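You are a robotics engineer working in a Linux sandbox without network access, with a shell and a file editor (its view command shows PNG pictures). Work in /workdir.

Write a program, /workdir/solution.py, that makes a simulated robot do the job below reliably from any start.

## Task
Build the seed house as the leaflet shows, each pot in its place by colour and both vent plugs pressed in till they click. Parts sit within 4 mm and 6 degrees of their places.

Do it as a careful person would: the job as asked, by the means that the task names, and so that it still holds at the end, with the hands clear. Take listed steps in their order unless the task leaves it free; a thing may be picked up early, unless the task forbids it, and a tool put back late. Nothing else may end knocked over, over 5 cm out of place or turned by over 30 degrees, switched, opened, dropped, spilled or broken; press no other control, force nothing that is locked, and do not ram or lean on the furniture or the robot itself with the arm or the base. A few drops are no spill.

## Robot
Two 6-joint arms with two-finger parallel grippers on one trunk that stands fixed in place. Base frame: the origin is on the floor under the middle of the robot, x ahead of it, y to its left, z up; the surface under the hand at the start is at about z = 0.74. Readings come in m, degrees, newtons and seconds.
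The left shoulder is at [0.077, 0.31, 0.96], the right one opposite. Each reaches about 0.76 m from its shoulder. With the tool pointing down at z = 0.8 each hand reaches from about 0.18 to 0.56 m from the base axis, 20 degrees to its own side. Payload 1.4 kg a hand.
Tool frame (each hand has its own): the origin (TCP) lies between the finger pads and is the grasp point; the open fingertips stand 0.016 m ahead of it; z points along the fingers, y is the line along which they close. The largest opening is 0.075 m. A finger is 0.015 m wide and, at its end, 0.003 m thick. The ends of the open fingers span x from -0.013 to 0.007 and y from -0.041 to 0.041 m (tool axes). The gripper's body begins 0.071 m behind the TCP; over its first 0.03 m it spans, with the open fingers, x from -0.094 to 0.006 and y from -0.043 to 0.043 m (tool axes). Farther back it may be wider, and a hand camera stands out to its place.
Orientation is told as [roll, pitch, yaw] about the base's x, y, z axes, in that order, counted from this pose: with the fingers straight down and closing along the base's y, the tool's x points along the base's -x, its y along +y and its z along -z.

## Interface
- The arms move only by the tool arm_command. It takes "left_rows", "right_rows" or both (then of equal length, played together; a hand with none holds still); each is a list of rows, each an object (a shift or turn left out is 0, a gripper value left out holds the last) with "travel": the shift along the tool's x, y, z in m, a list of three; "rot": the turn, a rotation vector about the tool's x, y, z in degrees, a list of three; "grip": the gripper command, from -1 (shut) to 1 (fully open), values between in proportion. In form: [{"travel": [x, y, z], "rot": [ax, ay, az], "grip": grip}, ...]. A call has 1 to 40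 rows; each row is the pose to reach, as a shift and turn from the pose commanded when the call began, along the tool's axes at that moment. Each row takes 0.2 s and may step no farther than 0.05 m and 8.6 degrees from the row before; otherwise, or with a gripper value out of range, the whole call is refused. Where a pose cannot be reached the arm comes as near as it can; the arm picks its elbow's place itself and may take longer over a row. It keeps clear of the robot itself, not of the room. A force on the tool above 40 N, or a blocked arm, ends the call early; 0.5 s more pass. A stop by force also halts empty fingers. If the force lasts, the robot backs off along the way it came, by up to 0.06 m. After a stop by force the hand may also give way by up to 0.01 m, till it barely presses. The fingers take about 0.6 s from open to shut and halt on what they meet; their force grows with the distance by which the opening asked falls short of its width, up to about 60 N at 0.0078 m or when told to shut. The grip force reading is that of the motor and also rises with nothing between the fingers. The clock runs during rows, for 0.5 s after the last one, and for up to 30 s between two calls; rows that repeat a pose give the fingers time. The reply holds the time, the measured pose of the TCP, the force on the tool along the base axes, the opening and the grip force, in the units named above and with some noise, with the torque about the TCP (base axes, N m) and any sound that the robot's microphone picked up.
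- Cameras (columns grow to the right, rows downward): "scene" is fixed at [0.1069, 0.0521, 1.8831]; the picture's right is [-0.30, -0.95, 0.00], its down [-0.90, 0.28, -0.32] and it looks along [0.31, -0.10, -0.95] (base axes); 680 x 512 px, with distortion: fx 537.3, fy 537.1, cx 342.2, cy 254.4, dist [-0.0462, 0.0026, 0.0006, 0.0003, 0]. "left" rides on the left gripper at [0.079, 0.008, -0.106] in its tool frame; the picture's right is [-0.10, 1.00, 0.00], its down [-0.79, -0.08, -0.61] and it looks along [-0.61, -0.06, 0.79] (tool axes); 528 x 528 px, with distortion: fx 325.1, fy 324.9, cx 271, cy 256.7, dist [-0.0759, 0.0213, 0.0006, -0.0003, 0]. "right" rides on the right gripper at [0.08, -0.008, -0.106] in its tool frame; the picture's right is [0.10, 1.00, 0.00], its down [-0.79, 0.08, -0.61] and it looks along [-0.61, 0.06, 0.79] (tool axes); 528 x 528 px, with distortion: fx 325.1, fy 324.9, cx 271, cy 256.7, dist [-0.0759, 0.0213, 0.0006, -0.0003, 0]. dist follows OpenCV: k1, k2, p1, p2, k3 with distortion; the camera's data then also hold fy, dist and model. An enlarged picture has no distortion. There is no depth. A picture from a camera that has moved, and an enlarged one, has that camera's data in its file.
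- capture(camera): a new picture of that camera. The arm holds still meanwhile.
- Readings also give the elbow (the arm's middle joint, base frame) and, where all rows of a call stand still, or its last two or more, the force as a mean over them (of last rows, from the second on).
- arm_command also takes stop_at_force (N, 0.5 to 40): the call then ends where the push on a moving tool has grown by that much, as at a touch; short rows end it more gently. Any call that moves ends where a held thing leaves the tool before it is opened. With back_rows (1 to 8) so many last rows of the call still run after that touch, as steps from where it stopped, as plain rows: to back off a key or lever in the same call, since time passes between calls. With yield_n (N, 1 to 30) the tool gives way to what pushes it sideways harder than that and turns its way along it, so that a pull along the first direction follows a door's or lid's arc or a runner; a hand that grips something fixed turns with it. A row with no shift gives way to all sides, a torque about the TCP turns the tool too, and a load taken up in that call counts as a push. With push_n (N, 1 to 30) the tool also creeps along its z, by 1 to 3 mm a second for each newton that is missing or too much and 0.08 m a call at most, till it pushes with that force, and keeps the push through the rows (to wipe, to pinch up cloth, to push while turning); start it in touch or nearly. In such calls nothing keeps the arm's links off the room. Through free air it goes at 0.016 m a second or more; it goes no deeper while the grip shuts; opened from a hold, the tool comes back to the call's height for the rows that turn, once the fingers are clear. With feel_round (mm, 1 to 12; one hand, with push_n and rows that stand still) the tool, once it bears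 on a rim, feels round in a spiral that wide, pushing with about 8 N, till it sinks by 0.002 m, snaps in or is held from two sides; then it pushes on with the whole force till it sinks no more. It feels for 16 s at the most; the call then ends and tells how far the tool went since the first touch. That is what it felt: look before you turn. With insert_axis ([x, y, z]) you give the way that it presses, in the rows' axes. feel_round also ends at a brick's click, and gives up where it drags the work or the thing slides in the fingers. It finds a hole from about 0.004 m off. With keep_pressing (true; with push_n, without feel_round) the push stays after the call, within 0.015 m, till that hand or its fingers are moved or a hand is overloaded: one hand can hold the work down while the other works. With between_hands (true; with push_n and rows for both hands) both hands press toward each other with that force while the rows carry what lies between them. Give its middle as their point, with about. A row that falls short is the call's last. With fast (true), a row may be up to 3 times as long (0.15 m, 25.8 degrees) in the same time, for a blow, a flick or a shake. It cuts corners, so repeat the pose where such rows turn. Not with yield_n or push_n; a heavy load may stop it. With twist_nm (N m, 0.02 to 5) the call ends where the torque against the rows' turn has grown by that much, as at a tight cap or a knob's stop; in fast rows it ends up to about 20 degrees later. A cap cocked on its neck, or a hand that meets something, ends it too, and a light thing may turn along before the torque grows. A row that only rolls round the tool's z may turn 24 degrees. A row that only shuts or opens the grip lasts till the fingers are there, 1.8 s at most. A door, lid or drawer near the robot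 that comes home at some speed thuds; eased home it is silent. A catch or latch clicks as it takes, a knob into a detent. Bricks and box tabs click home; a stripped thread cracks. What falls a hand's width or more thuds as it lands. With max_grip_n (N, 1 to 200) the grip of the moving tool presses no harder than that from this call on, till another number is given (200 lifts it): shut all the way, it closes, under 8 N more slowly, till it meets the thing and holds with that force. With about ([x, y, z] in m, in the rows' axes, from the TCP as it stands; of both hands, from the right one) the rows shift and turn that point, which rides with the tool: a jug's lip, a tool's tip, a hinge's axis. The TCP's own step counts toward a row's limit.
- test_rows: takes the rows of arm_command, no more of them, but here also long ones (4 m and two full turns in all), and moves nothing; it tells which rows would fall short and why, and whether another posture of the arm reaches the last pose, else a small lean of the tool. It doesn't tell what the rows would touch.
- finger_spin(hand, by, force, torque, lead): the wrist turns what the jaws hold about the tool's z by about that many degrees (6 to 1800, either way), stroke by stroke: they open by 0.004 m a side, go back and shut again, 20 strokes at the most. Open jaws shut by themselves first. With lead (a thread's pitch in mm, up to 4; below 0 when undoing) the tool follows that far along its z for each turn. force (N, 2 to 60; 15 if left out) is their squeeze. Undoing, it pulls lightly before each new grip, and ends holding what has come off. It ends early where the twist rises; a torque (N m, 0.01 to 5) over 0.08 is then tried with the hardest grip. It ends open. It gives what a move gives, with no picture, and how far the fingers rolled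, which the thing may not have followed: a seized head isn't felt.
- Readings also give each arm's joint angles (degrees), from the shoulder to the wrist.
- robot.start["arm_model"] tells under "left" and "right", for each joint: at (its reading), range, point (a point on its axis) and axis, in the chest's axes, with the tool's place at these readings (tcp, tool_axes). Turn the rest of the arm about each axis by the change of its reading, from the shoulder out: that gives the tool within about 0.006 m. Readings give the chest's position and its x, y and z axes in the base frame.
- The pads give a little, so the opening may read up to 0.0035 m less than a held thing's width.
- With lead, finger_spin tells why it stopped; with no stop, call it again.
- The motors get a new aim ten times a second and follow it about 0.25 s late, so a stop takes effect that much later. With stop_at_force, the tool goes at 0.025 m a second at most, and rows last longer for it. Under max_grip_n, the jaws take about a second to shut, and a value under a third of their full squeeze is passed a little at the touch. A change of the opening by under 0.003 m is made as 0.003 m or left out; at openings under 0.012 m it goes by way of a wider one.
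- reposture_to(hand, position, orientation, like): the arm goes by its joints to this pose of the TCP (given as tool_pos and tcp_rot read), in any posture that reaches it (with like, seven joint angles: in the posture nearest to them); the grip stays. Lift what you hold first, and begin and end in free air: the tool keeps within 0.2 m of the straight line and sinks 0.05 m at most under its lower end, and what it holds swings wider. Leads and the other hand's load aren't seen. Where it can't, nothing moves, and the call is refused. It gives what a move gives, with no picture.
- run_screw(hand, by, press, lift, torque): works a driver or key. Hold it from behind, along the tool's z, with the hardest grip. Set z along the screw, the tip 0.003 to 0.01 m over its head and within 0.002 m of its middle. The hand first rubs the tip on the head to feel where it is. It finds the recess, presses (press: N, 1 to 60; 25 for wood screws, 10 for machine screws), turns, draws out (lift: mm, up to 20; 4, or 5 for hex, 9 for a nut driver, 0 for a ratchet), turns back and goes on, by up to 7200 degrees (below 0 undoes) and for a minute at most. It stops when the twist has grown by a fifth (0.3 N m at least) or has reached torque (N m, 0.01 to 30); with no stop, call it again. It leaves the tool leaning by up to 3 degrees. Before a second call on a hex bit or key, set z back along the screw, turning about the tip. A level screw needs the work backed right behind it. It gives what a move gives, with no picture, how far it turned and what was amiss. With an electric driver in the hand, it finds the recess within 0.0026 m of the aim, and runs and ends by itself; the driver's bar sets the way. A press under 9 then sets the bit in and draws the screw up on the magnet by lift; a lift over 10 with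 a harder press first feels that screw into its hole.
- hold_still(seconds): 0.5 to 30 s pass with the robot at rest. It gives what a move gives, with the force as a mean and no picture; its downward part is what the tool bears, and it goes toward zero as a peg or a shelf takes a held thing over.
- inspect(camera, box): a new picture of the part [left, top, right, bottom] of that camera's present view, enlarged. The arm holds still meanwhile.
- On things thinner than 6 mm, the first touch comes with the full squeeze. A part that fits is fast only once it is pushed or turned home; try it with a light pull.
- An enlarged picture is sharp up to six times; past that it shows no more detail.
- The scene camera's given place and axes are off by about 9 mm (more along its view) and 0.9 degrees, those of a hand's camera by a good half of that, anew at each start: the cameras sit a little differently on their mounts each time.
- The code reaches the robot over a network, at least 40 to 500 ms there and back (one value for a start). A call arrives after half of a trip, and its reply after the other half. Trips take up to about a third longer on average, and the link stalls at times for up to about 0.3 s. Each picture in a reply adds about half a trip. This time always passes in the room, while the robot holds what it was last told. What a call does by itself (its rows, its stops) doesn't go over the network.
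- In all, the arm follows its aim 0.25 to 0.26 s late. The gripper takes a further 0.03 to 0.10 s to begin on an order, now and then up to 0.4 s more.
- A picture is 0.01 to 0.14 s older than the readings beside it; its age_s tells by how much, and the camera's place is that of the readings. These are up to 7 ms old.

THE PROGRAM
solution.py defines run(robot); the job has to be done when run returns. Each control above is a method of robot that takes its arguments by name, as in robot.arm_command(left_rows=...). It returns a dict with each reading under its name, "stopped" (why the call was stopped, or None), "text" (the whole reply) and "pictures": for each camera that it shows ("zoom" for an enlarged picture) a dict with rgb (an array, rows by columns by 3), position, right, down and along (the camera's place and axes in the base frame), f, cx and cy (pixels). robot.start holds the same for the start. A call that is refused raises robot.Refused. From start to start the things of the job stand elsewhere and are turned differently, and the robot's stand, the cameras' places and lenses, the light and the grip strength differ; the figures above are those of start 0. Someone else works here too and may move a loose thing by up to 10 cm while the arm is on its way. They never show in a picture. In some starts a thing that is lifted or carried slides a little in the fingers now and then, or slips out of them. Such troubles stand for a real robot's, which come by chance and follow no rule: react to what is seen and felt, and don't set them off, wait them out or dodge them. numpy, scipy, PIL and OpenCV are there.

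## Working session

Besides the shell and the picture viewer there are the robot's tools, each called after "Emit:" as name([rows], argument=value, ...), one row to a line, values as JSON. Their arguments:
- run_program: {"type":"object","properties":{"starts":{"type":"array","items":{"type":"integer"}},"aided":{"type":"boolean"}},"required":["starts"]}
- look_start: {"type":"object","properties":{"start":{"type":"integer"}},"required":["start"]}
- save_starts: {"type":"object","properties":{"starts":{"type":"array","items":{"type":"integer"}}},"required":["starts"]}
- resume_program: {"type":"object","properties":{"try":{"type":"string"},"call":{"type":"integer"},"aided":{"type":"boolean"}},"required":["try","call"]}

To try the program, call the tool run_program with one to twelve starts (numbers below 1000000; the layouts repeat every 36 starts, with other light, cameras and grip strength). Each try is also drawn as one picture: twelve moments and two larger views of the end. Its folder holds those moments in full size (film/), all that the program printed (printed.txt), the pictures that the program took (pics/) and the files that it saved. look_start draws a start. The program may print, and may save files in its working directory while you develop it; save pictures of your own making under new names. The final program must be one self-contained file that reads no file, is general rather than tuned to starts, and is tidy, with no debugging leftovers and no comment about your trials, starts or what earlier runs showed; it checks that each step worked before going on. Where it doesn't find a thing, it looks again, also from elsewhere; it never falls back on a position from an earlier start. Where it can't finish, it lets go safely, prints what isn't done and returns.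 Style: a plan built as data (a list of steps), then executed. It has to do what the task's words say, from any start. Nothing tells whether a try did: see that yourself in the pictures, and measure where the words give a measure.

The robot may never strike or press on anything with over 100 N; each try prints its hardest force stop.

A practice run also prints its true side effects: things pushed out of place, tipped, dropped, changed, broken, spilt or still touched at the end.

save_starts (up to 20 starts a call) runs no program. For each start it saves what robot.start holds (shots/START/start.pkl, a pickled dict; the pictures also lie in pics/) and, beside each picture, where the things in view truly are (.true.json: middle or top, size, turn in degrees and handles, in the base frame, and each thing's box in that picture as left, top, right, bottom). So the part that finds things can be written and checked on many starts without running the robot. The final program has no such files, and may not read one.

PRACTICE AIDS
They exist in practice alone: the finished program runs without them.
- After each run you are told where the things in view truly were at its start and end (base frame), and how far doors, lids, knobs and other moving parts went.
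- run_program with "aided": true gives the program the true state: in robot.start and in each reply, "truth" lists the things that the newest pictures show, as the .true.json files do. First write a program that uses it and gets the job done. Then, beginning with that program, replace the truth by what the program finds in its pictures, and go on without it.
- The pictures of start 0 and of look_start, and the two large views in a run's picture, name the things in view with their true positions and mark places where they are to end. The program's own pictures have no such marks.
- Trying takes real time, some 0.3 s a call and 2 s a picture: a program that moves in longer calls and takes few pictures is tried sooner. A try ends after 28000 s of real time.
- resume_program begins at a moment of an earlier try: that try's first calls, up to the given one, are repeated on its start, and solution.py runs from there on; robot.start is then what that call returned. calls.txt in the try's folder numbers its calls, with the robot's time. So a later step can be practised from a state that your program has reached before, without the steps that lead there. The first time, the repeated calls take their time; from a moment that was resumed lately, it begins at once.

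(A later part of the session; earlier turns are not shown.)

```bash
cd /workdir && cat src/g_survey.py && cat dev/colours.py
```

```text
# ---------------------------------------------------------------- finding the things

def lattice(xs, ys, zs):
    return np.array(list(itertools.product(xs, ys, zs)), float)


def frame_points(length, width, z, step):
    return outline(rectangle(length, width, z=z), step)[:, :3]


def ring(radius, z):
    return circle(radius, z=z, count=12)[:, :3]


def pane_marks(kind):
    end, top = kind.blocks[0].size[0] / 2, PANE_HEIGHT - 0.002
    return ('green', lattice(np.linspace(0.008 - end, end - 0.008, 8), [0], [top]),
            np.vstack([lattice([-end - 0.014, end + 0.014], [0], [top]),
                       lattice([0], [-0.018, 0.018], [top])]))


RACK, HOLDER = fixture('rack', (0.11, 0.17, 0.024)), fixture('holder', (0.2, 0.05, 0.026))
LEAFLET = Kind('leaflet', Shape(outline(rectangle(0.297, 0.42), 0.01),
                                [box((0.295, 0.418, 0.001), z=-0.001)]),
               [Block((0.297, 0.42, 0.15), -0.15)])
# For each kind a tint, points that show it and points around that do not.
MARKS = {
    BASE: ('green', lattice(np.linspace(-0.113, 0.113, 6), np.linspace(-0.083, 0.083, 4), [0.028]),
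           frame_points(0.29, 0.23, 0.028, 0.06)),
    ROOF: ('green', np.vstack([frame_points(0.222, 0.155, 0.012, 0.04),
                               lattice([-0.04, 0, 0.04], [0], [0.012])]),
           np.vstack([frame_points(0.27, 0.21, 0.012, 0.06),
                      lattice(np.linspace(-0.08, 0.08, 5), [-0.045, 0.045], [0.012])])),
    POT: ('green', ring(0.007, 0.046), ring(0.024, 0.046)),
    PLUG: ('red', ring(0.009, 0.012), ring(0.03, 0.012)),
    POST: ('white', np.vstack([lattice([-0.005, 0.005], [-0.005, 0.005], [0.124]), [(0, 0, 0.07)]]),
           lattice([0], [-0.026, 0.026], [0.124])),
    LONG_PANE: pane_marks(LONG_PANE), SHORT_PANE: pane_marks(SHORT_PANE),
    LEAFLET: ('white', frame_points(0.277, 0.4, 0, 0.07), frame_points(0.33, 0.45, 0, 0.07))}


@dataclass(eq=False)
class Group:
    """Parts that stand on the table together."""
    parts: list       # of kinds and their poses
    yaws: range       # to try
    agreement: float  # of its edges with a picture, from which on it counts as seen
    count: int = 1

    def missing(self, world):
        return self.count - len(world.all(self.parts[0][0]))


GROUPS = {group.parts[0][0]: group for group in [
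    Group([(BASE, shift())], range(0, 180, 4), 0.55),
    Group([(LEAFLET, shift(z=0.129) @ turn('y', -60))], range(-40, 41, 3), 0.55),
    Group([(ROOF, shift())], range(0, 180, 4), 0.55),
    Group([(RACK, shift())] + [(kind, shift(0, 0.036 * i - 0.054, 0.006)) for i, kind in enumerate(
        [LONG_PANE, LONG_PANE, SHORT_PANE, SHORT_PANE])], range(0, 360, 3), 0.55),
    Group([(HOLDER, shift())] + [(POST, shift(0.052 * i - 0.078, 0, 0.006)) for i in range(4)],
          range(0, 180, 3), 0.55),
    Group([(POT, shift())], range(1), 0.6, 6),
    Group([(PLUG, shift())], range(1), 0.5, 2)]}
HUES = {'orange': 23, 'yellow': 46, 'blue': -140}
SURVEY_SPOTS = {'left': [(0.3, 0.25), (0.6, 0.2), (0.6, 0.48), (0.35, 0.52)],
                'right': [(0.3, 0), (0.58, -0.05), (0.42, -0.2), (0.48, -0.4), (0.28, -0.36)]}
AROUND = [(0, 0), (-0.06, 0.08), (0.06, -0.08), (-0.06, -0.08), (0.06, 0.08)]
CELL, RIM = 0.004, 68
CELLS = np.stack(np.meshgrid(np.arange(0.14 - RIM * CELL, 0.86 + RIM * CELL, CELL),
                             np.arange(-0.6 - RIM * CELL, 0.74 + RIM * CELL, CELL),
                             [TABLE], indexing='ij'), -1)[:, :, 0]


def top_view(pictures, tint, height):
    """How much the pictures speak for this tint at a height over each cell of the table."""
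    view = np.zeros(CELLS.shape[:2], np.float32)
    for picture in pictures:
        towards = CELLS + [0, 0, height] - picture.pose[:3, 3]
        weight = np.clip(2 * towards[..., 2] ** 2 / (towards ** 2).sum(-1) - 0.5, 0, 1)
        steep = weight > 0
        view[steep] += weight[steep] * picture.tinted(tint, CELLS[steep] + [0, 0, height])
    return view


def candidates(pictures, group):
    """Poses on the table at which the tints fit a group, the best first."""
    points, keys, weights = zip(*[
        (point, (MARKS[kind][0], round(point[2], 3)), sign / len(marks) / len(group.parts))
        for kind, place in group.parts if kind in MARKS
        for sign, marks in zip((1, -1), MARKS[kind][1:]) for point in apply(place, marks)])
    views = {key: top_view(pictures, *key) for key in set(keys)}
    rows, columns = np.array(CELLS.shape[:2]) - 2 * RIM
    best, best_yaw = np.zeros((2, rows, columns), np.float32)
    for yaw in group.yaws:
        cells = np.round(apply(turn('z', yaw), points)[:, :2] / CELL).astype(int) + RIM
        score = sum(weight * views[key][i:i + rows, j:j + columns]
                    for key, weight, (i, j) in zip(keys, weights, np.clip(cells, 0, 2 * RIM)))
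        score = cv2.GaussianBlur(score, (0, 0), 0.8)
        best, best_yaw = np.maximum(best, score), np.where(score > best, yaw, best_yaw)
    peaks = np.argwhere((best > 0.2) & (best == cv2.dilate(best, np.ones((9, 9)))))
    return [standing(*CELLS[i + RIM, j + RIM, :2], best_yaw[i, j])
            for i, j in sorted(peaks, key=lambda peak: -best[tuple(peak)])]


def best_views(world, pictures, thing):
    """Fits of a thing in the three pictures that show most of it from nearest by."""
    points, blinds = apply(thing.pose, thing.kind.shape.edges[:, :3]), world.blinds([thing])

    def shown(picture):
        eye = picture.pose[:3, 3]
        share = np.mean(picture.covers(picture.project(points))
                        & ~hidden(eye, points, picture.blinds + blinds))
        return (share > 0.45) * share ** 2 / norm(eye - thing.pose[:3, 3])

    for picture in sorted(filter(shown, pictures), key=shown, reverse=True)[:3]:
        yield picture, world.measure(thing, [picture], spread(0.004, 0.001, 0.3, 2), tries=1)


def sightings(world, pictures, group, near=None):
    """Poses at which the pictures show a group where nothing is known to be."""
    kind, misses = group.parts[0][0], 0
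    if not kind.round:
        kind = Kind('group', joined([(part.shape, place) for part, place in group.parts
                                     if part in MARKS]), [])
    guesses = [guess for guess in candidates(pictures, group)
               if near is None or norm((guess - near)[:2, 3]) < 0.13 + 0.02 * len(pictures)]
    for guess in guesses[:60]:
        known = [thing for thing in world.resting() if len(thing.kind.shape.edges)]
        middle = guess[:3, 3] + [0, 0, 0.01]
        if misses > 24 or any(thing.distance(middle) < 0.015 for thing in known):
            continue
        for _, fit in best_views(world, pictures, Thing(kind, guess)):
            if fit.agreement > group.agreement:
                yield standing(*fit.pose[:2, 3], heading(fit.pose))
                break
            misses += 1


def detect(world, pictures, group):
    """Adds to the world what the pictures show of a group; tells whether that is all of it."""
    for pose in itertools.islice(sightings(world, pictures, group), group.missing(world)):
        world.things += [Thing(kind, pose @ place) for kind, place in group.parts]
    return not group.missing(world)


def hue(picture, pose):
    """The hue in degrees of a pot's rim and wall."""
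    wall = [(0.0211, 0.0462), (0.0222, 0.043), (0.0222, 0.039), (0.0202, 0.028), (0.019, 0.02)]
    points = apply(pose, np.vstack([circle(radius, z=z)[:, :3] for radius, z in wall]))
    points = points[~hidden(picture.pose[:3, 3], points, placed(POT.shape.solids, pose))]
    red, green, blue = np.median(sample(picture.rgb, picture.project(points)[None])[0], 0)
    return np.degrees(np.arctan2(np.sqrt(3) * (green - blue), 2 * red - green - blue))


def name_colours(world):
    """Gives each colour to the two pots whose hues fit it best."""
    pots, names = world.all(POT), 2 * list(HUES)
    misfit = [[-np.cos(np.radians(pot.hue - HUES[name])) for name in names] for pot in pots]
    for index, name in zip(*linear_sum_assignment(misfit)):
        pots[index].colour = names[name]


def look_at(world, arm, x, y):
    """A picture of the table around a spot, from well above."""
    def liking(joints, towards):
        return 25 * (arm.tool_at(joints) @ arm.mount)[:, 2, 3] - 4 * towards[:, 2]

    world.park(world.other(arm))
    world.go_to_see(arm, apply(standing(x, y), rectangle(0.16, 0.16)), liking=liking,
                    near=0.27, far=0.6)
    return world.look(arm)[0]


def looks_at(world, arm, spots):
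    """Pictures of those spots that the hand can get to see."""
    for x, y in spots:
        with contextlib.suppress(Trouble):
            yield look_at(world, arm, x, y)


def wake(world):
    """Learns how each camera sits on its hand, trying other backgrounds if need be."""
    for arm in world.arms.values():
        arm.reset_aim()
        for _ in range(6):
            if arm.find_fingers(arm.look()):
                break
            world.travel(arm, arm.joints - [6 * SIDE[arm.side], 0, 0, 5, 0, 0])
        else:
            raise Trouble(f'the {arm.side} camera does not show the fingers')


def find_base(world):
    for arm in reversed(world.arms.values()):
        for picture in looks_at(world, arm, np.add((0.42, 0.03), AROUND)):
            if detect(world, [picture], GROUPS[BASE]):
                world.base = world.all(BASE)[0]
                return
    raise Trouble('the base is not to be found')


def sight_base(world, arm):
    """Looks at the base from where the arm's errors are least known, and refits them."""
    base = world.base
    points = apply(base.pose, rectangle(0.22, 0.16, z=BASE_SIZE[2]))
    for _ in range(4):
        world.go_to_see(arm, points, [base], near=0.2, far=0.42,
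                        liking=lambda joints, towards: arm.ignorance(joints) - 3 * towards[:, 2])
        pictures = world.look(arm)
        fit = world.measure(base, pictures, spread(0.008, 0.002, 0.3, 2))
        if fit.agreement > 0.6:
            arm.sight(pictures[0], fit)
            base.pose = calibrate([arm for arm in world.arms.values() if arm.sightings], fit.pose)
            return
    raise base.missing()


def learn_errors(world):
    for arm in world.arms.values():
        arm.sightings = []
    for arm in reversed(world.arms.values()):
        world.park(world.other(arm))
        for _ in range(6):
            sight_base(world, arm)


def table_extent(world, pictures):
    """Two corners of what is surely table: as far as things stand and, in front, as wood shows."""
    points = np.vstack([apply(thing.pose, thing.kind.balls()[:, :3]) for thing in world.things
                        if thing.kind in GROUPS and thing.kind is not LEAFLET])[:, :2]
    low, high = points.min(0), points.max(0)
    wood = top_view(pictures, 'wood', 0)[:, np.abs(CELLS[0, :, 1]) < 0.22]
    votes = (wood > 0).sum(1) - 2 * (wood < 0).sum(1) - 5
    rows = np.flatnonzero(np.abs(CELLS[:, 0, 0] - low[0] + 0.05) < 0.052)[::-1]
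    low[0] = CELLS[rows[np.argmax(np.cumsum(votes[rows]))], 0, 0]
    return low, high


def find_parts(world):
    """Looks the table over, from other places each time, till all things are found."""
    pictures = []
    for offset in AROUND[:4]:
        for side, spots in SURVEY_SPOTS.items():
            pictures += looks_at(world, world.arms[side], np.add(spots, offset))
        if all([detect(world, pictures, group) for group in GROUPS.values()]):
            break
    missing = [kind.name for kind, group in GROUPS.items() if group.missing(world)]
    if missing:
        raise Trouble('not found: ' + ', '.join(missing))
    for pot in world.all(POT):
        picture, fit = max(best_views(world, pictures, pot), key=lambda view: view[1].agreement)
        pot.hue = hue(picture, fit.pose)
    name_colours(world)
    world.table = table_extent(world, pictures)
    world.things = [thing for thing in world.things if thing.kind not in (UNSEEN, FAR_SIDE)]


def face_contrast(world, arm, pose):
    """How many times brighter than its ends the middle of the base's -y side is in this pose."""
    face = lattice(np.linspace(-0.11, 0.11, 45), [-BASE_SIZE[1] / 2 - 0.001], [0.009, 0.014, 0.019])
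    inward, wanted = pose[:3, 1], np.vstack([face[::7], face[::7] + [0, 0.1, 0.02]])
    world.park(world.other(arm))
    world.go_to_see(arm, apply(pose, wanted), [world.base],
                    lambda _, towards: 8 * np.minimum(towards @ inward, 0.7))
    picture = world.look(arm)[0]
    world.register([picture], ON_TABLE)
    points, eye = apply(pose, face), picture.pose[:3, 3]
    shown = ~hidden(eye, points, picture.blinds + world.blinds([world.base]))
    middle, ends = shown & (np.abs(face[:, 0]) < 0.04), shown & (np.abs(face[:, 0]) > 0.06)
    if min(middle.sum(), ends.sum()) <= 15 or unit(pose[:3, 3] - eye) @ inward <= 0.3:
        raise Trouble("the base's side is hidden")
    red = sample(picture.rgb, picture.project(points)[None])[0, :, 0] + 15.0
    return np.percentile(red[middle], 70) / np.percentile(red[ends], 70)


def read_label(world):
    """Turns the base's frame so that the side with the bright label is that of its -y."""
    views = [(arm, pose) for arm in world.arms.values() for pose in BASE.alike(world.base.pose)]
    views.sort(key=lambda view: unit(view[0].root - view[1][:3, 3]) @ view[1][:3, 1])
    for arm, pose in 2 * views:
        with contextlib.suppress(Trouble):
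            contrast = face_contrast(world, arm, pose)
            if abs(contrast - 2) > 0.4:
                world.base.pose = pose @ turn('z', 180 * (contrast < 2))
                return
    raise Trouble("the base's label is not to be seen")


def find_again(world, thing):
    """Looks for a thing where it was last known and around there, from one place after another."""
    kind, last = thing.kind, thing.pose
    movers = [other for other in world.things if other is thing or other.built_in and kind is BASE]
    parts = [(other.kind, inverse(last) @ other.pose) for other in movers]
    group = Group(parts, range(1) if kind.round else range(0, 360, 4), 0.6)
    arms = sorted(world.arms.values(),
                  key=lambda arm: norm(arm.root - last[:3, 3]) + 0.3 * (arm.load is not None))
    pictures = []
    for arm in arms:
        for picture in looks_at(world, arm, last[:2, 3] + AROUND):
            pictures.append(picture)
            fit = world.measure(thing, [picture], FROM_AFAR)
            pose = fit.pose if fit.agreement > 0.6 and fit.points > 30 else None
            if pose is None and (kind.round or kind in (BASE, ROOF)):
                rest = world.with_only(world.resting(movers))
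                pose = next(sightings(rest, pictures, group, last), None)
            if pose is not None:
                pose = min(kind.alike(pose), key=lambda turned: stride(last, turned)[1])
                for other, (_, place) in zip(movers, parts):
                    other.pose = pose @ place
                thing.lost = False
                return
    raise Trouble(f'the {thing} is not to be found')


exec(open('/workdir/dev/show.py').read().split("if __name__")[0])
def warp(p,T,xs,ys):
    X,Y=np.meshgrid(xs,ys);u=p.project(apply(T,np.c_[X.ravel(),Y.ravel(),0*X.ravel()])).reshape(*X.shape,2)
    return cv2.remap(p.rgb,u[...,0].astype('f4'),u[...,1].astype('f4'),cv2.INTER_CUBIC)
def best(P,pts,normal,blind=()):
    def sc(p):
        e=p.pose[:3,3];d=e-pts.mean(0)
        return np.mean(p.covers(p.project(pts))&~hidden(e,pts,list(p.blinds)+list(blind)))**6*max(unit(d)@normal,0)**2*p.focal[0]/norm(d)
    return max(P,key=sc)
ims=[]
for d in sorted(glob.glob(f'runs/{sys.argv[1]}_start*')):
    F=loadfits(d);st=pickle.load(open(max(glob.glob(d+'/s*.pkl'),key=lambda f:int(f.split('/s')[-1][:-4])),'rb'))
    pose={t['kind']:t['pose'] for t in st['things']};L=pose['leaflet'];B=pose['base']
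    tr=open(d+'/trace.txt').read();import re
    n0=int(re.search(r'#(\d+)',tr[tr.index('STEP stand the posts'):]).group(1));n1=int(re.search(r'#(\d+)',tr[tr.index('STEP put the roof'):]).group(1)) if 'STEP put the roof' in tr else len(F)
    P=[pics_of(e)[0] for e in F[2:n0][::2]];Q=[pics_of(e)[0] for e in F[n0:n1] if e['kind']=='base']
    p=best(P,apply(L,lattice([0,.05,.1],np.linspace(-.1,.1,5),[0])),L[:3,2])
    a=warp(p,L@turn('z',-90),np.linspace(-.12,.12,300),np.linspace(.135,.0,170))
    T=B@shift(z=.056);q=best(Q,apply(T,lattice([-.08,0,.08],[-.05,.05],[0])),np.array([0,0,1.]))
    b=warp(q,T,np.linspace(-.11,.11,220),np.linspace(.065,-.065,130))
    T=B@shift(0,-.095,.014)@turn('x',90);face=apply(T,lattice(np.linspace(-.1,.1,7),[0],[0]))
    R=[pics_of(e)[0] for e in F if e['kind']=='base' and norm((e['guess']-B)[:3,3])<.005]
    q=best(R,face,T[:3,2],[s for k in('rack',) for s in placed([box((.2,.13,.1))],pose[k])])
    c=warp(q,T,np.linspace(-.11,.11,220),np.linspace(.02,-.02,40))
    im=np.hstack([a,np.vstack([b,c])]);cv2.putText(im,d.split('start')[1],(3,18),0,.6,(255,0,255),2);ims.append(im)
save(ims,'a',3)
```

```bash
cd /workdir && cat src/h_skills.py src/j_plan.py
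```

```text
# ---------------------------------------------------------------- taking and placing

BACK_OFF = 0.045
LIFT = 0.04
FIRMEST_PUSH = 30
FIRST_SIGHT = spread(0.004, 0.003, 1.5, 1.5)
NEXT_SIGHT = spread(0.001, 0.001, 0.5, 0.5)
SHOULDER = np.eye(6)[1]


def raised(pose, height):
    return shift(z=height) @ pose


def backed(tool, distance=BACK_OFF):
    return tool @ shift(z=-distance)


def close_up(thing):
    """Points around which a picture is to be enlarged; only a plug is small enough to need it."""
    return [apply(thing.pose, box_edges((0.04, 0.04, 0.025), 0.04)[:, :3])] * (thing.kind is PLUG)


def see(world, thing, pictures, doubt=ON_TABLE):
    """Measures a thing anew and tells how far it is from where it was believed to be."""
    fit = world.measure(thing, pictures, doubt)
    if not fit.good:
        raise thing.missing()
    believed, thing.pose = thing.pose, fit.pose
    return stride(believed, fit.pose)[0]


def see_load(world, arm, pictures):
    """Measures, with the hand's own camera, how the load lies in the fingers.

    A post's turn hardly shows, but its sides lie flat against the pads.
    """
    thing = arm.load
    doubt = thing.kind.doubt(spread(0.002, 0.002, 1.5, 0.15 if thing.kind is POST else 1.5))
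    if thing.kind is POST:
        askew = np.degrees(np.arctan2(arm.in_hand[1, 1], arm.in_hand[1, 0]))
        thing.pose = thing.pose @ turn('z', (askew + 45) % 90 - 45)
    for width in (1, 16):
        fit = fit_pose(pictures, thing.kind.shape, thing.pose, width * doubt, world.blinds([thing]))
        if fit.good:
            thing.pose, arm.in_hand = fit.pose, inverse(arm.tool) @ fit.pose
            return


def close_on(world, arm, thing, grip):
    """Comes to the thing, looks at it from near by and shuts the fingers on it."""
    kind, colour = thing.kind, thing.colour
    world.park(world.other(arm))
    for _ in range(3):
        world.travel(arm, arm.joints_for(backed(thing.pose @ grip)), kind.opening)
        pictures = world.look(arm, close_up(thing))
        if see(world, thing, pictures, FROM_AFAR) < 0.006:
            break
    if kind is POT:
        thing.hue = hue(pictures[0], thing.pose)
        name_colours(world)
        if thing.colour != colour:
            raise Trouble(f'the pot is {thing.colour}, not {colour}')
    tool = thing.pose @ grip
    arm.follow([arm.line(arm.tool, backed(tool, 0.03)), arm.line(backed(tool, 0.03), tool)], 0.05)
    arm.set_fingers(0)
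    arm.load, arm.in_hand, arm.taken_from = thing, inverse(arm.tool) @ thing.pose, thing.pose
    arm.in_hand[1, 3] = inverse(grip)[1, 3]
    if not arm.holds():
        raise Trouble(f'the fingers have missed the {thing}')


def take(world, arm, thing, grip):
    close_on(world, arm, thing, grip)
    on_house = thing.pose[2, 3] > TABLE + 0.02
    arm.slide_to(raised(arm.tool, thing.kind.depth + 0.02 if on_house else LIFT))
    thing.pose = arm.tool @ arm.in_hand
    if thing.kind not in PANES:
        see_load(world, arm, world.look(arm, close_up(thing)))


def let_go(arm):
    thing = arm.load
    thing.pose = arm.tool @ arm.in_hand
    arm.load = None
    arm.set_fingers(thing.kind.opening)
    arm.slide_to(backed(arm.tool))


def set_down(world, arm, spot):
    """Stands the load on the table and sees that it stands."""
    thing = arm.load
    world.travel(arm, arm.joints_for(raised(spot, 0.02) @ inverse(arm.in_hand)))
    see_load(world, arm, world.look(arm, close_up(thing)))
    arm.slide_to(raised(spot, -0.001) @ inverse(arm.in_hand), 0.04)
    let_go(arm)
    thing.pose = standing(*thing.pose[:2, 3], heading(thing.pose))
    see(world, thing, world.look(arm, close_up(thing)))


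def slide_base(world, arm, grip, path):
    """Pinches the base between two holes and skims it over the table along a path of poses."""
    base = world.base
    close_on(world, arm, base, grip)
    tools = raised(path, 0.012) @ grip
    arm.follow([arm.line(arm.tool, tools[0]), arm.joints_for(tools)], 0.05, rest=2)
    trailing = shift(*np.clip((tools[-1] - arm.tool)[:2, 3], -0.02, 0.02))
    arm.follow([arm.line(tools[-1], trailing @ tools[-1]),
                arm.line(trailing @ tools[-1], trailing @ path[-1] @ grip)], 0.05, rest=2)
    let_go(arm)
    see(world, base, world.look(arm), FROM_AFAR)
    world.move_house(base.pose)


def shoulder_turn(arm, joints, height):
    """How far the shoulder alone has to turn to bring the load to this height."""
    levels = (arm.tool_at(np.array([joints, joints + SHOULDER])) @ arm.in_hand)[:, 2, 3]
    return (height - levels[0]) / (levels[1] - levels[0])


def miss(arm, joints, mouth):
    """By how many times its play the load would miss the mouth if the shoulder lowered it."""
    joints = joints + SHOULDER * shoulder_turn(arm, joints, mouth[2, 3])
    off = inverse(mouth) @ arm.tool_at(joints) @ arm.in_hand
    return np.r_[off[:2, 3], heading(off)] / arm.load.kind.play


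def sunk(load, mouth):
    """How far the highest corner of the load's underside lies below the mouth."""
    corners = rectangle(*load.kind.blocks[0].size[:2])
    return -apply(inverse(mouth) @ load.pose, corners)[:, 2].max()


def line_up(arm, mouth):
    """Trims single joints, while friction holds the others, till the load hovers over the mouth."""
    extra = np.zeros(6)
    for count in range(16):
        left = miss(arm, arm.joints, mouth)
        effects = 100 * (np.array([miss(arm, arm.joints + nudge, mouth)
                                   for nudge in 0.01 * np.eye(6)]) - left)
        level = abs((arm.tool @ arm.in_hand)[2, 3] - mouth[2, 3] - 0.007) < 0.002
        if level and norm(left) < 0.8 + count / 20:
            return
        step = np.zeros(6)
        for _ in range(2):
            if norm(left) > 0.6:
                steps = -(effects @ left) / (norm(effects) ** 2 + 0.5)
                joint = 2 + np.argmin(norm(left + steps[:, None] * effects)[2:])
                step[joint], left = step[joint] + steps[joint], left + steps[joint] * effects[joint]
        step = np.clip(step, -2, 2)
        step[1] = shoulder_turn(arm, arm.joints + step, mouth[2, 3] + 0.007)
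        step[1] *= abs(step[1]) > 0.25
        before = arm.read
        arm.send([before + step + np.sign(step) * (0.8 * FRICTION_LAG + extra)] * 2)
        extra += 0.6 * np.clip(np.sign(step) * (before + step - arm.read), -0.3, 0.3)


def hover(arm, mouth):
    """Brings the load to where the shoulder alone would lower it into the mouth."""
    joints = arm.joints_for(mouth @ inverse(arm.in_hand))
    joints += SHOULDER * shoulder_turn(arm, joints, mouth[2, 3] + 0.011)
    arm.follow([np.linspace(arm.joints, joints, 5)], 0.04)
    line_up(arm, mouth)


def dip(arm, height):
    """Lowers the load by the shoulder, leaning a little against the elbow's wish to follow."""
    angle = shoulder_turn(arm, arm.joints, height) + FRICTION_LAG[1]
    arm.send([arm.read + [0, angle, -0.25, 0, 0, 0]] * 2)


def station(world, eye, seat, points, but, liking):
    """Places the free hand where it sees the points and leaves the other room for its work."""
    arm = world.other(eye)
    tools = raised(seat, np.linspace(0, arm.load.kind.depth + 0.03, 3)) @ inverse(arm.in_hand)
    tools = np.concatenate([tools, [backed(tools[0])]])
    world.go_to_see(eye, points, [arm.load, *but], liking, their_path=arm.joints_for(tools))


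def see_from_outside(world, arm, pictures, doubt):
    """Measures the load in the other hand's pictures, which the base ties to the room."""
    world.register(pictures, ON_TABLE)
    for spreading in (doubt, 9 * FIRST_SIGHT):
        fit = world.measure(arm.load, pictures, spreading)
        if fit.good:
            arm.load.pose, arm.in_hand = fit.pose, inverse(arm.tool) @ fit.pose
            return
    raise Trouble(f'the {arm.load} is not to be seen')


def watch_pane(world, arm, seat):
    """The other hand's view of a pane and of the two loose posts whose grooves take it.

    A dip's arc carries the pane lengthwise, so it is aimed to be midway a little below their heads.
    """
    pane, eye = arm.load, world.other(arm)
    ends = np.outer([-0.5, 0.5], [pane.kind.blocks[0].size[0], 0, 0])
    tops = apply(raised(seat, pane.kind.depth), ends)
    posts = [min(world.all(POST), key=lambda post: post.distance(top)) for top in tops]
    station(world, eye, seat, np.vstack([tops + [0, 0, z] for z in (-0.1, 0, 0, 0.08)]), posts,
            lambda _, towards: -8 * np.abs(np.abs(towards @ seat[:3, 1]) - 0.3))

    def observe(doubt, _=None):
        pictures = world.look(eye, tops[:, None])
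        see_from_outside(world, arm, pictures, doubt)
        fits = [world.measure(post, [pictures[0], zoom], spread(0.0004, 0.0002, 1.2, 1))
                for post, zoom in zip(posts, pictures[1:])]
        heads = np.array([apply(inverse(seat) @ fit.pose, [0, 0, POST_SIZE[2]]) for fit in fits])
        along, across, height = (apply(inverse(seat) @ pane.pose, ends) - heads).T
        inside = (np.ptp(along) - max(np.abs(along).min(), 0.005) < 0.0092
                  and np.abs(across).max() < 0.0014 and height.max() < -0.003)
        yaw = np.degrees(np.arctan2(*(heads[1] - heads[0])[1::-1]))
        arc = (inverse(seat) @ (arm.tool_at(arm.joints + SHOULDER) - arm.tool) @ arm.in_hand)[:3, 3]
        x, y, _ = heads.mean(0)
        return seat @ standing(x + 0.004 * arc[0] / arc[2], y, yaw, pane.kind.depth), inside
    return eye, observe


def watch_roof(world, arm, seat):
    """The other hand's view of the roof over the house."""
    roof, eye, mouth = arm.load, world.other(arm), raised(seat, ROOF.depth)
    points = np.vstack([apply(mouth, rectangle(*ROOF_SIZE[:2])),
                        apply(world.base.pose, rectangle(*BASE_SIZE[:2], z=BASE_SIZE[2]))])
    station(world, eye, seat, points, [world.base],
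            lambda _, towards: -6 * np.abs(towards[:, 2] + 0.6))

    def observe(doubt, _=None):
        see_from_outside(world, arm, world.look(eye, [points]), doubt)
        return mouth, sunk(roof, mouth) > 0.003
    return eye, observe


def host_of(world, kind):
    """What a part of this kind is set into."""
    return world.all(ROOF)[0] if kind is PLUG else world.base


def host_seen(world, kind, pictures):
    """What carries poses on the host, as it is believed to be, to where the pictures show them."""
    host = host_of(world, kind)
    fit = world.measure(host, pictures, ON_TABLE)
    if not fit.good:
        raise world.base.missing()
    if host is world.base and stride(fit.pose, host.pose)[0] > 0.015:
        world.move_house(fit.pose)
        raise Trouble('the base has moved')
    return fit.pose @ inverse(host.pose)


def watch_own(world, arm, seat):
    """The hand's own view of a small load and of the hole for it.

    This view tells the hole's distance badly; the height at which the load is held up corrects it.
    """
    thing, felt = arm.load, 0.0

    def observe(_, touch_above=np.inf):
        nonlocal felt
        thing.pose = arm.tool @ arm.in_hand
        pictures = world.look(arm, close_up(thing))
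        see_load(world, arm, pictures)
        mouth = host_seen(world, thing.kind, pictures) @ raised(seat, thing.kind.depth)
        height = (inverse(mouth) @ thing.pose)[2, 3]
        if height - felt > touch_above:
            felt = height + 0.0004
        ray = pictures[0].pose[:3, 3] - mouth[:3, 3]
        return shift(*ray * felt / ray[2]) @ mouth, height - felt < -0.0025
    return arm, observe


def push_home(arm, mouth):
    """Lowers a load that has entered; tells whether it went all the way."""
    home = mouth @ shift(z=-arm.load.kind.depth - 0.001) @ inverse(arm.in_hand)
    arm.slide_to(home, 0.04)
    return (arm.tool - home)[2, 3] < 0.012


def work_in(arm, observe):
    """Lines the load up and dips it till it is seen to enter, then lowers it into its seat.

    Dips in vain get their depth corrected and circle around the mouth, which may be seen wrongly.
    """
    mouth, _ = observe(FIRST_SIGHT)
    trims, dips, depth, clicks = None, 0, 0.0065, arm.clicks
    for _ in range(30):
        stray = np.clip((dips - 2) / 3, 0, 1) * turn('z', 137 * dips)[:2, 0]
        aim = mouth @ shift(*stray * arm.load.kind.play[:2])
        if trims is None:
            hover(arm, aim)
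            trims = 0
        elif norm(miss(arm, arm.joints, aim)) > 1.3 + 0.3 * trims:
            line_up(arm, aim)
            trims += 1
        else:
            dip(arm, aim[2, 3] - depth)
            trims, dips = None, dips + 1
        mouth, inside = observe(NEXT_SIGHT, 0.0008 if trims is None else np.inf)
        if (inside and push_home(arm, mouth)) or arm.clicks > clicks:
            return
        if trims is None:
            depth = np.clip(depth + 0.001 * np.sign(0.005 - sunk(arm.load, mouth)), 0.005, 0.0115)
        if inside:
            mouth, _ = observe(FIRST_SIGHT, -0.008)
            arm.slide_to(raised(mouth, 0.012) @ inverse(arm.in_hand), 0.04)
            trims = None
    arm.slide_to(raised(arm.tool, 0.025))
    raise Trouble(f'the {arm.load} does not go in')


def seen_offset(world, eye, thing, seat):
    """How a part lies relative to its seat as this hand sees it, or None if it does not see it."""
    thing.pose = seat
    pictures = world.look(eye, close_up(thing))
    seat = host_seen(world, thing.kind, pictures) @ seat
    for doubt in (spread(0.001, 0.003, 1.5, 1.5), spread(0.005, 0.008, 6, 4)):
        fit = fit_pose(pictures, thing.kind.shape, seat, thing.kind.doubt(doubt),
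                       world.blinds([thing]))
        if fit.good:
            return inverse(seat) @ fit.pose
    return None


def sits(offset):
    return norm(offset[:2, 3]) < 0.003 and offset[2, 3] < 0.004 and tilt(offset) < 5


def check_seated(world, eye, thing, seat):
    """Sees that a part sits in its seat; two more looks from aside settle a doubtful first one."""
    points, offset = apply(seat, thing.kind.balls()[:, :3]), None
    for around in (None, 0.0, 1.0):
        with contextlib.suppress(Trouble):
            if around is not None:
                world.park(world.other(eye))
                before = unit(points.mean(0) - (eye.tool @ eye.mount)[:3, 3])
                world.go_to_see(eye, points, [thing], near=0.25, liking=lambda _, towards: (
                    -6 * np.abs(towards[:, 2] + 0.6) - 6 * around * towards @ before))
            seen = seen_offset(world, eye, thing, seat)
            offset = offset if seen is None else seen
            if seen is not None and sits(seen):
                thing.pose, thing.built_in = seat, True
                return
    if offset is None:
        raise thing.missing()
    thing.pose = seat @ offset
    raise Trouble(f'the {thing} does not sit in its place')


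def insert(world, arm, seat):
    """Sets the load into its seat, lets go and sees that it sits there."""
    thing, kind = arm.load, arm.load.kind
    world.park(world.other(arm))
    world.travel(arm, arm.joints_for(raised(seat, kind.depth + 0.02) @ inverse(arm.in_hand)))
    watch = watch_pane if kind in PANES else watch_roof if kind is ROOF else watch_own
    eye, observe = watch(world, arm, seat)
    clicks = arm.clicks
    work_in(arm, observe)
    let_go(arm)
    thing.clicked = arm.clicks > clicks
    check_seated(world, eye, thing, seat)


def bear_down(arm):
    """Pushes straight down, harder and harder; tells whether what is below has gone home.

    It has if it clicks, or if it bears the most that a push fit may need.
    """
    aim, touching, clicks, borne = arm.aim, arm.tool, arm.clicks, False
    levers = np.degrees(touching[2, 3] - arm.tool_at(arm.joints + np.eye(6))[:, 2, 3])
    with contextlib.suppress(Trouble):  # the robot itself ends a push that gets too hard
        for force in range(2, FIRMEST_PUSH + 1, 2):
            arm.send([aim + np.degrees(force * levers / STIFFNESS)] * 2)
            slid = stride(touching, arm.tool)[0] > 0.008 + 0.0005 * force
            borne = max(force, arm.force[2]) >= FIRMEST_PUSH and not slid
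            if arm.clicks > clicks or borne or slid:
                break
    arm.send([aim] * 2)
    return arm.clicks > clicks or borne


def press(world, arm, plug, tool):
    """Presses a plug home by its knob, with shut fingers."""
    world.park(world.other(arm))
    world.travel(arm, arm.joints_for(raised(tool, 0.02)), PLUG.opening)
    seat, clicks = plug.pose, arm.clicks
    see(world, plug, world.look(arm, close_up(plug)))
    tool, plug.pose = shift(*(plug.pose - seat)[:3, 3]) @ tool, seat
    arm.set_fingers(0)
    arm.slide_to(tool, 0.03)
    plug.clicked = arm.clicks > clicks or bear_down(arm)
    arm.slide_to(raised(arm.tool, 0.03))
    if not plug.clicked:
        raise Trouble('the plug has not clicked')


# ---------------------------------------------------------------- the plan

def carry(world, transfer, inserting):
    """Takes the thing of a transfer to its goal, which is a seat or a spot on the table."""
    if not np.isfinite(transfer.cost):
        raise Trouble('no hand can take the part to its place')
    take(world, transfer.arm, transfer.thing, transfer.grip)
    cost, goal = best_turn(world, transfer.arm, transfer.goal, inserting)
    if not np.isfinite(cost):
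        raise Trouble(f'the {transfer.thing} lies badly in the fingers')
    (insert if inserting else set_down)(world, transfer.arm, goal)


def put_back(world, arm):
    """Frees a hand: a pane goes back into its rack, another part onto the bare table."""
    thing = arm.load
    if thing.kind is BASE:
        let_go(arm)
        raise thing.missing()
    spot = arm.taken_from
    if thing.kind not in PANES:
        spots, costs = free_spots(world, thing)
        costs += reach(arm, thing.kind, spots, inverse(arm.in_hand)[None], False)[1].min((1, 2))
        ways = [best_turn(world, arm, spots[index], False) for index in np.argsort(costs)[:8]]
        cost, best = min(ways, key=lambda way: way[0], default=(np.inf, None))
        spot = best if np.isfinite(cost) else spot
    set_down(world, arm, spot)


def place_base(world):
    """Slides the base to where the hands can build on it, after clearing its way."""
    jobs = [(step.kind, [place for _, place in step.places]) for step in PLAN
            if step.places and not step.kind.round]
    if arm := world.loaded_arm():
        put_back(world, arm)
    for _ in range(3):
        site = choose_site(world, jobs)
        if site is None:
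            break
        arm, grip, path = site
        for thing, blocking in in_the_way(world, path).items():
            if blocking:
                seat = raised(path[-1], 0.05 if thing.kind is POT else 0.13)
                carry(world, detour(world, thing, seat, path), False)
        slide_base(world, arm, grip, path)
    world.site = world.base.pose


def open_seats(world, kind, places):
    seats = [(colour, host_of(world, kind).pose @ place) for colour, place in places]
    return [(colour, seat) for colour, seat in seats if not any(
        thing.built_in and stride(thing.pose, seat)[0] < 0.015 for thing in world.all(kind))]


def finish_load(world, arm, colour, seats):
    """Sets a part that is still in hand after a trouble into one of the seats, or puts it back."""
    cost, seat = min((best_turn(world, arm, seat, True) for seat in seats), key=lambda way: way[0])
    if arm.load.colour == colour and cost < (np.inf if arm.load.kind in (*PANES, ROOF) else 1.5):
        insert(world, arm, seat)
    else:
        put_back(world, arm)


def move_part(world, kind, colour, seats):
    """Takes a part to one of the seats or, if no hand does that well, to a handier spot first."""
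    things = [thing for thing in world.all(kind) if thing.colour == colour and not thing.built_in]
    direct = next_transfer(world, things, seats)
    if direct.cost > 1.5 and kind not in PANES:
        aside = min((detour(world, thing, seats[0]) for thing in things), key=lambda way: way.cost)
        if aside.cost + 1 < direct.cost:
            return carry(world, aside, False)
    return carry(world, direct, True)


def fit_parts(world, kind, places):
    """Fills these places with parts of a kind; an empty base that was moved is set anew first."""
    if not world.progress() and stride(world.site, world.base.pose)[0] > 0.015:
        place_base(world)
    for _ in range(4 * len(places) + 2):
        seats = open_seats(world, kind, places)
        if not seats:
            return
        colour = seats[0][0]
        seats = [seat for wanted, seat in seats if wanted == colour]
        if arm := world.loaded_arm():
            finish_load(world, arm, colour, seats)
        else:
            move_part(world, kind, colour, seats)
    raise Trouble(f'no {kind.name} gets to its place')


def press_plugs(world):
    pushes = np.array([shift(z=0.025) @ turn('y', -lean) @ DOWN @ shift(-0.001, 0, -0.0155)
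                       for lean in range(10, 41, 5)])
    for plug in world.all(PLUG):
        if not plug.clicked:
            costs = {arm: access(world, arm, plug, plug.pose, pushes) + 2 * awkwardness(pushes)
                     for arm in world.arms.values()}
            arm = min(costs, key=lambda arm: costs[arm].min())
            if not np.isfinite(costs[arm].min()):
                raise Trouble('no hand reaches the plug')
            turned, push = np.unravel_index(np.argmin(costs[arm]), costs[arm].shape)
            press(world, arm, plug, PLUG.alike(plug.pose)[turned] @ pushes[push])


def stand_clear(world):
    for arm in world.arms.values():
        world.park(arm)


@dataclass
class Step:
    text: str
    action: callable
    kind: Kind = None
    places: list = ()  # of a colour and a pose on the base or, for a plug, on the roof

    def carry_out(self, world):
        if self.places:
            self.action(world, self.kind, self.places)
        else:
            self.action(world)


def places_at(spots, height, yaw=0, colours=itertools.repeat('')):
    return [(colour, standing(x, y, yaw, height)) for colour, (x, y) in zip(colours, spots)]


PLAN = [
    Step('learn how the cameras sit', wake),
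    Step('find the base', find_base),
    Step("learn the arms' errors", learn_errors),
    Step('find the parts', find_parts),
    Step("find the base's front", read_label),
    Step('set the base within reach', place_base),
    Step('set the back row of pots', fit_parts, POT,
         places_at(POT_HOLES[:3], 0.010, colours=('blue', 'orange', 'yellow'))),
    Step('set the front row of pots', fit_parts, POT,
         places_at(POT_HOLES[3:], 0.010, colours=('yellow', 'blue', 'orange'))),
    Step('stand the posts in their sockets', fit_parts, POST, places_at(SOCKETS, 0.0057)),
    Step('slide the long panes in', fit_parts, LONG_PANE,
         places_at([(0, -0.075), (0, 0.075)], 0.028)),
    Step('slide the short panes in', fit_parts, SHORT_PANE,
         places_at([(-0.105, 0), (0.105, 0)], 0.028, yaw=90)),
    Step('put the roof on', fit_parts, ROOF, places_at([(0, 0)], 0.1227)),
    Step('set the plugs in the vents', fit_parts, PLUG, places_at(VENTS, 0.0062)),
    Step('press the plugs till they click', press_plugs),
    Step('take the hands away', stand_clear)]


def recover(world):
    """Opens fingers that have lost their load and looks for all that has gone missing."""
    for arm in world.arms.values():
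        arm.note(world.robot.hold_still(seconds=0.5))
        arm.setbacks.append(arm.tool)
        if arm.load is not None and not arm.holds():
            arm.load.lost = True
            let_go(arm)
    for thing in [thing for thing in world.things if thing.lost]:
        find_again(world, thing)


def attempt(world, step):
    """Carries out a step, recovering from troubles as long as it gets on; tells whether it did."""
    stalls = []
    while stalls.count(world.progress()) < 8:
        try:
            if stalls:
                recover(world)
            step.carry_out(world)
            return True
        except (Trouble, world.robot.Refused) as trouble:
            stalls.append(world.progress())
            print(f'{step.text}: {trouble}')
    return False


def give_up(world):
    with contextlib.suppress(Trouble, world.robot.Refused):
        if arm := world.loaded_arm():
            put_back(world, arm)
    with contextlib.suppress(Trouble, world.robot.Refused):
        stand_clear(world)


def run(robot):
    world = World(robot)
    for index, step in enumerate(PLAN):
        if not attempt(world, step):
            give_up(world)
            print('Not done:', '; '.join(step.text for step in PLAN[index:]))
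            return
    print('The seed house is built.')
```

```bash
cd /workdir && cat dev/show.py dev/full.py dev/harness.py; ls runs/057_start182 | head -50; grep -v "stops so far\| fit \|STATE" runs/057_start182/trace.txt | head -n 30
```

```text
exec(open('/workdir/dev/lib.py').read())
def loadfits(run):
    f=open(run+'/fits.pkl','rb');out=[]
    while True:
        try: out.append(pickle.load(f))
        except EOFError: return out
def pics_of(e):
    ps=[]
    for d in e['pics']:
        p=Picture.__new__(Picture);p.__dict__.update(d);p.rgb=cv2.imdecode(d['rgb'],1);p.maps={};ps.append(p)
    return ps
KN={v.name:v for v in list(globals().values()) if isinstance(v,Kind)}
def shape_of(e): return Shape(**e['shape']) if e['shape'] else KN[e['kind']].shape
if __name__=='__main__':
    F=loadfits(sys.argv[1]);ims=[]
    for a in sys.argv[2:]:
        crop=a.endswith('c');raw=a.endswith('r');i=int(a.rstrip('cr'));e=F[i];sh=shape_of(e)
        for p in pics_of(e):
            p.blinds=p.blinds+e['blinds']
            im=draw(p,[] if raw else [(sh,e['guess'],(0,160,255)),(sh,e['fit'],(255,0,255))],2)
            if crop:
                u=p.project(apply(e['fit'],sh.edges[:,:3]))*2;c=(u.min(0)+u.max(0))/2;h=int(min(np.ptp(u,axis=0).max()*.8+30,528));im=cv2.getRectSubPix(im,(2*h,2*h),tuple(np.clip(c,h,1056-h)))
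            im=cv2.resize(im,(528,528),interpolation=cv2.INTER_AREA);cv2.putText(im,f"{i} {e['kind']} {e['agreement']:.2f}",(5,20),0,.6,(255,255,0),2);ims.append(im)
    save(ims,'a',3)
def _watch(name):
    f=globals()[name]
    def g(world,arm,seat):
        eye,o=f(world,arm,seat)
        def observe(*d):
            old=arm.in_hand;mouth,inside=o(*d);note('   obs',mm(inverse(mouth)@arm.load.pose),'new',mm(inverse(old)@arm.in_hand)[:3],'miss',miss(arm,arm.joints,mouth).round(1),'IN' if inside else '');return mouth,inside
        return eye,observe
    globals()[name]=g
for n in('watch_pane','watch_roof','watch_own'): _watch(n)
traced('dip',lambda r,arm,h:note('   dip',arm.force))
traced('seen_offset',lambda r,W,eye,t,seat:note('  SEATED',t,None if r is None else mm(r)))
traced('close_on',lambda r,W,arm,t,g:note('  closed',arm.opening,'off',mm(inverse(inverse(g))@arm.in_hand)))
traced('push_home',lambda r,arm,m:note('   home',r,mm(inverse(m@shift(z=-arm.load.kind.depth))@arm.tool@arm.in_hand)))
traced('press',lambda r,W,arm,p,t:note('  CLICK'))
traced('find_again',lambda r,W,t:note('  FOUND',t,t.pose[:3,3].round(3).tolist(),tilt(t.pose).round()))
_let_go=let_go
def let_go(arm): note('  let go',arm.force,(arm.aim-arm.read).round(1));_let_go(arm)
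_carry=carry
def carry(W,t,ins):
    if t.arm:
        note('TAKE',t.thing,t.arm.side,'cost %.2f lean %.0f'%(t.cost,tilt(t.grip@DOWN)),t.thing.pose[:2,3],'->',t.goal[:3,3]);save_state(W,'s%d'%CALLS[0])
    _carry(W,t,ins)
_slide_base=slide_base
def slide_base(W,arm,grip,path):
    note('SLIDE',arm.side,path[0,:2,3],heading(path[0]).round(),path[-1,:2,3],heading(path[-1]).round(),'lean',tilt(grip@DOWN).round());save_state(W,'s%d'%CALLS[0]);_slide_base(W,arm,grip,path);note('  slid',mm(inverse(path[-1])@W.base.pose))
_attempt=attempt
def attempt(W,step):
    note('STEP',step.text,'cpu',round(time.process_time()-T0))
    r=_attempt(W,step)
    if W.base: save_state(W,'s%d'%CALLS[0])
    return r
_run=run;T0=time.process_time()
def run(robot):
    try: _run(Counted(robot))
    except Exception: note(traceback.format_exc());raise
    note('END cpu',round(time.process_time()-T0))
import pickle,time,json,sys,os,traceback
np.set_printoptions(precision=2,suppress=True,linewidth=170)
def mm(T): return (untwist(T)*np.r_[[1000]*3,[57.3]*3]).round(1)
def note(*a): print('%4d'%CALLS[0],*a,file=open('trace.txt','a'))
CALLS=[0];FITS=[0];WORLD=[]
def kind_of(shape): return next((v.name for v in list(globals().values()) if isinstance(v,Kind) and v.shape is shape),'?')
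_fit_pose=fit_pose
def fit_pose(pictures,shape,guess,doubt,blinds=(),tries=4):
    fit=_fit_pose(pictures,shape,guess,doubt,blinds,tries);name=kind_of(shape)
    note('      fit',name,round(fit.agreement,2),fit.points,mm(inverse(guess)@fit.pose),'#%d'%FITS[0])
    ps=[{k:v for k,v in vars(p).items() if k not in('maps','rgb')}|{'rgb':cv2.imencode('.jpg',p.rgb,[cv2.IMWRITE_JPEG_QUALITY,95])[1]} for p in pictures]
    pickle.dump(dict(pics=ps,kind=name,shape=vars(shape) if name=='?' else None,guess=guess,doubt=doubt,fit=fit.pose,agreement=fit.agreement,blinds=list(blinds)),open('fits.pkl','ab'));FITS[0]+=1
    return fit
def all_kinds(): return {v.name:v for v in globals().values() if isinstance(v,Kind)}
def save_state(W,name):
    st=dict(arms={h:{k:v for k,v in vars(a).items() if k not in('robot','load','reply')} for h,a in W.arms.items()},load={h:W.things.index(a.load) if a.load else None for h,a in W.arms.items()},
        things=[dict(vars(t),kind=t.kind.name,size=t.kind.blocks[0].size) for t in W.things],calls=CALLS[0],table=W.table)
    pickle.dump(st,open(name+'.pkl','wb'));note('STATE',name)
def load_state(robot,path):
    st=pickle.load(open(path,'rb'));W=World(robot);K=all_kinds();W.things=[]
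    for t in st['things']:
        size=t.pop('size');W.things.append(Thing(**dict(t,kind=K.get(t['kind']) or fixture(t['kind'],size))))
    CALLS[0]=st['calls'];W.base=W.all(BASE)[0];W.table=st['table'];W.site=W.base.pose
    for h,a in W.arms.items():
        a.__dict__.update(st['arms'][h]);a.load=None if st['load'][h] is None else W.things[st['load'][h]]
    return W
class Counted:
    def __init__(s,r): s.r=r;s.start=r.start;s.Refused=r.Refused
    def __getattr__(s,k):
        f=getattr(s.r,k)
        def g(**kw):
            CALLS[0]+=1;r=f(**kw)
            odd=[l for l in r['text'].split('\n') if l and not l.startswith(('left_','right_','chest','time_s','left joints','right joints'))] if k not in('capture','inspect') else []
            if odd or r['stopped']: note('  !',k,r['stopped'],odd)
            return r
        return g
_init=Trouble.__init__
def _trouble(self,*a): note('  TROUBLE',*a);_init(self,*a)
Trouble.__init__=_trouble
def traced(name,show):
    f=globals()[name]
    def g(*a,**k):
        r=f(*a,**k);show(r,*a,**k);return r
    globals()[name]=g
calls.txt
film
film.png
fits.pkl
pics
printed.txt
s111.pkl
s127.pkl
s143.pkl
s159.pkl
s35.pkl
s54.pkl
s57.pkl
s69.pkl
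s7.pkl
s78.pkl
s94.pkl
solution.py
trace.txt
   0 STEP learn how the cameras sit cpu 0
   4 STEP find the base cpu 1
   7 STEP learn the arms' errors cpu 1
  35 STEP find the parts cpu 9
  54 STEP find the base's front cpu 16
  57 STEP set the base within reach cpu 17
  57 TAKE blue pot left cost 0.00 lean 0 [0.35 0.14] -> [0.19 0.57 0.74]
  61   closed 0.0422 off [ 1.5 -0.9  3.8 -0.2 -0.3  0.2]
  66   let go [-2.4 -2.2  6.7] [-0.3  1.4  0.6 -1.5 -0.8 -0.4]
  69 SLIDE left [0.49 0.04] 87.0 [0.35 0.04] 80.0 lean 15.0
  73   closed 0.0283 off [-3.2  0.   2.3  0.2  0.7 -0.5]
  75   let go [-0.2  2.   3.1] [-0.7  0.8  0.3 -0.4 -1.   0.4]
  78   slid [-1.4  0.2  0.   0.   0.   0.9]
  78 STEP set the back row of pots cpu 47
  78 TAKE blue pot left cost 0.09 lean 0 [0.19 0.57] -> [ 0.31 -0.02  0.75]
  82   closed 0.0424 off [ 3.5 -2.   1.2 -0.2 -0.5  0.2]
  86    obs [ 0.  -1.5 18.3 -0.2 -0.   0.1] new [ 0.3 -0.2 -0.3] miss [-3.2  2.1  0. ] 
  88    obs [ 1.8 -2.3  7.7 -0.7 -0.9 -0.1] new [-0.   0.   0.1] miss [-0.5  0.1 -0. ] 
  89    dip [-3.8  3.8  0.2]
  90    obs [-2.1  1.1 -8.1  0.7  0.7 -0. ] new [ 0.1 -0.1 -0.1] miss [ 0.5 -0.8 -0. ] IN
  91    home True [-0.5 -0.1 -0.1  0.3  0.2 -0. ]
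  91   let go [ 1.2 -3.   4.9] [ 0.2  0.7  1.2 -1.2 -0.3  0.3]
  94   SEATED blue pot [-0.7  0.1 -0.5 -0.2 -0.3  0. ]
  94 TAKE orange pot left cost 0.09 lean 0 [0.33 0.24] -> [0.32 0.04 0.75]
  98   closed 0.0422 off [ 2.4 -0.6  2.6 -0.2 -0.3 -0.2]
 102    obs [ 0.5 -1.6 17.6 -0.4  0.3  0.2] new [ 0.2 -0.1 -0.1] miss [-4.1 -2.5  0. ] 
 105    obs [ 2.1  0.6  6.8  0.4 -0.8 -0.2] new [-0.  -0.  -0.1] miss [-0.7 -0.4 -0. ] 
 106    dip [-3.8  3.   3. ]
 107    obs [-2.4 -1.2 -6.1 -0.4  0.8 -0.2] new [ 0.1 -0.1 -0. ] miss [ 0.4  0.  -0. ] IN
 108    home True [-0.8 -0.4  0.1 -0.1  0.2  0.2]
```

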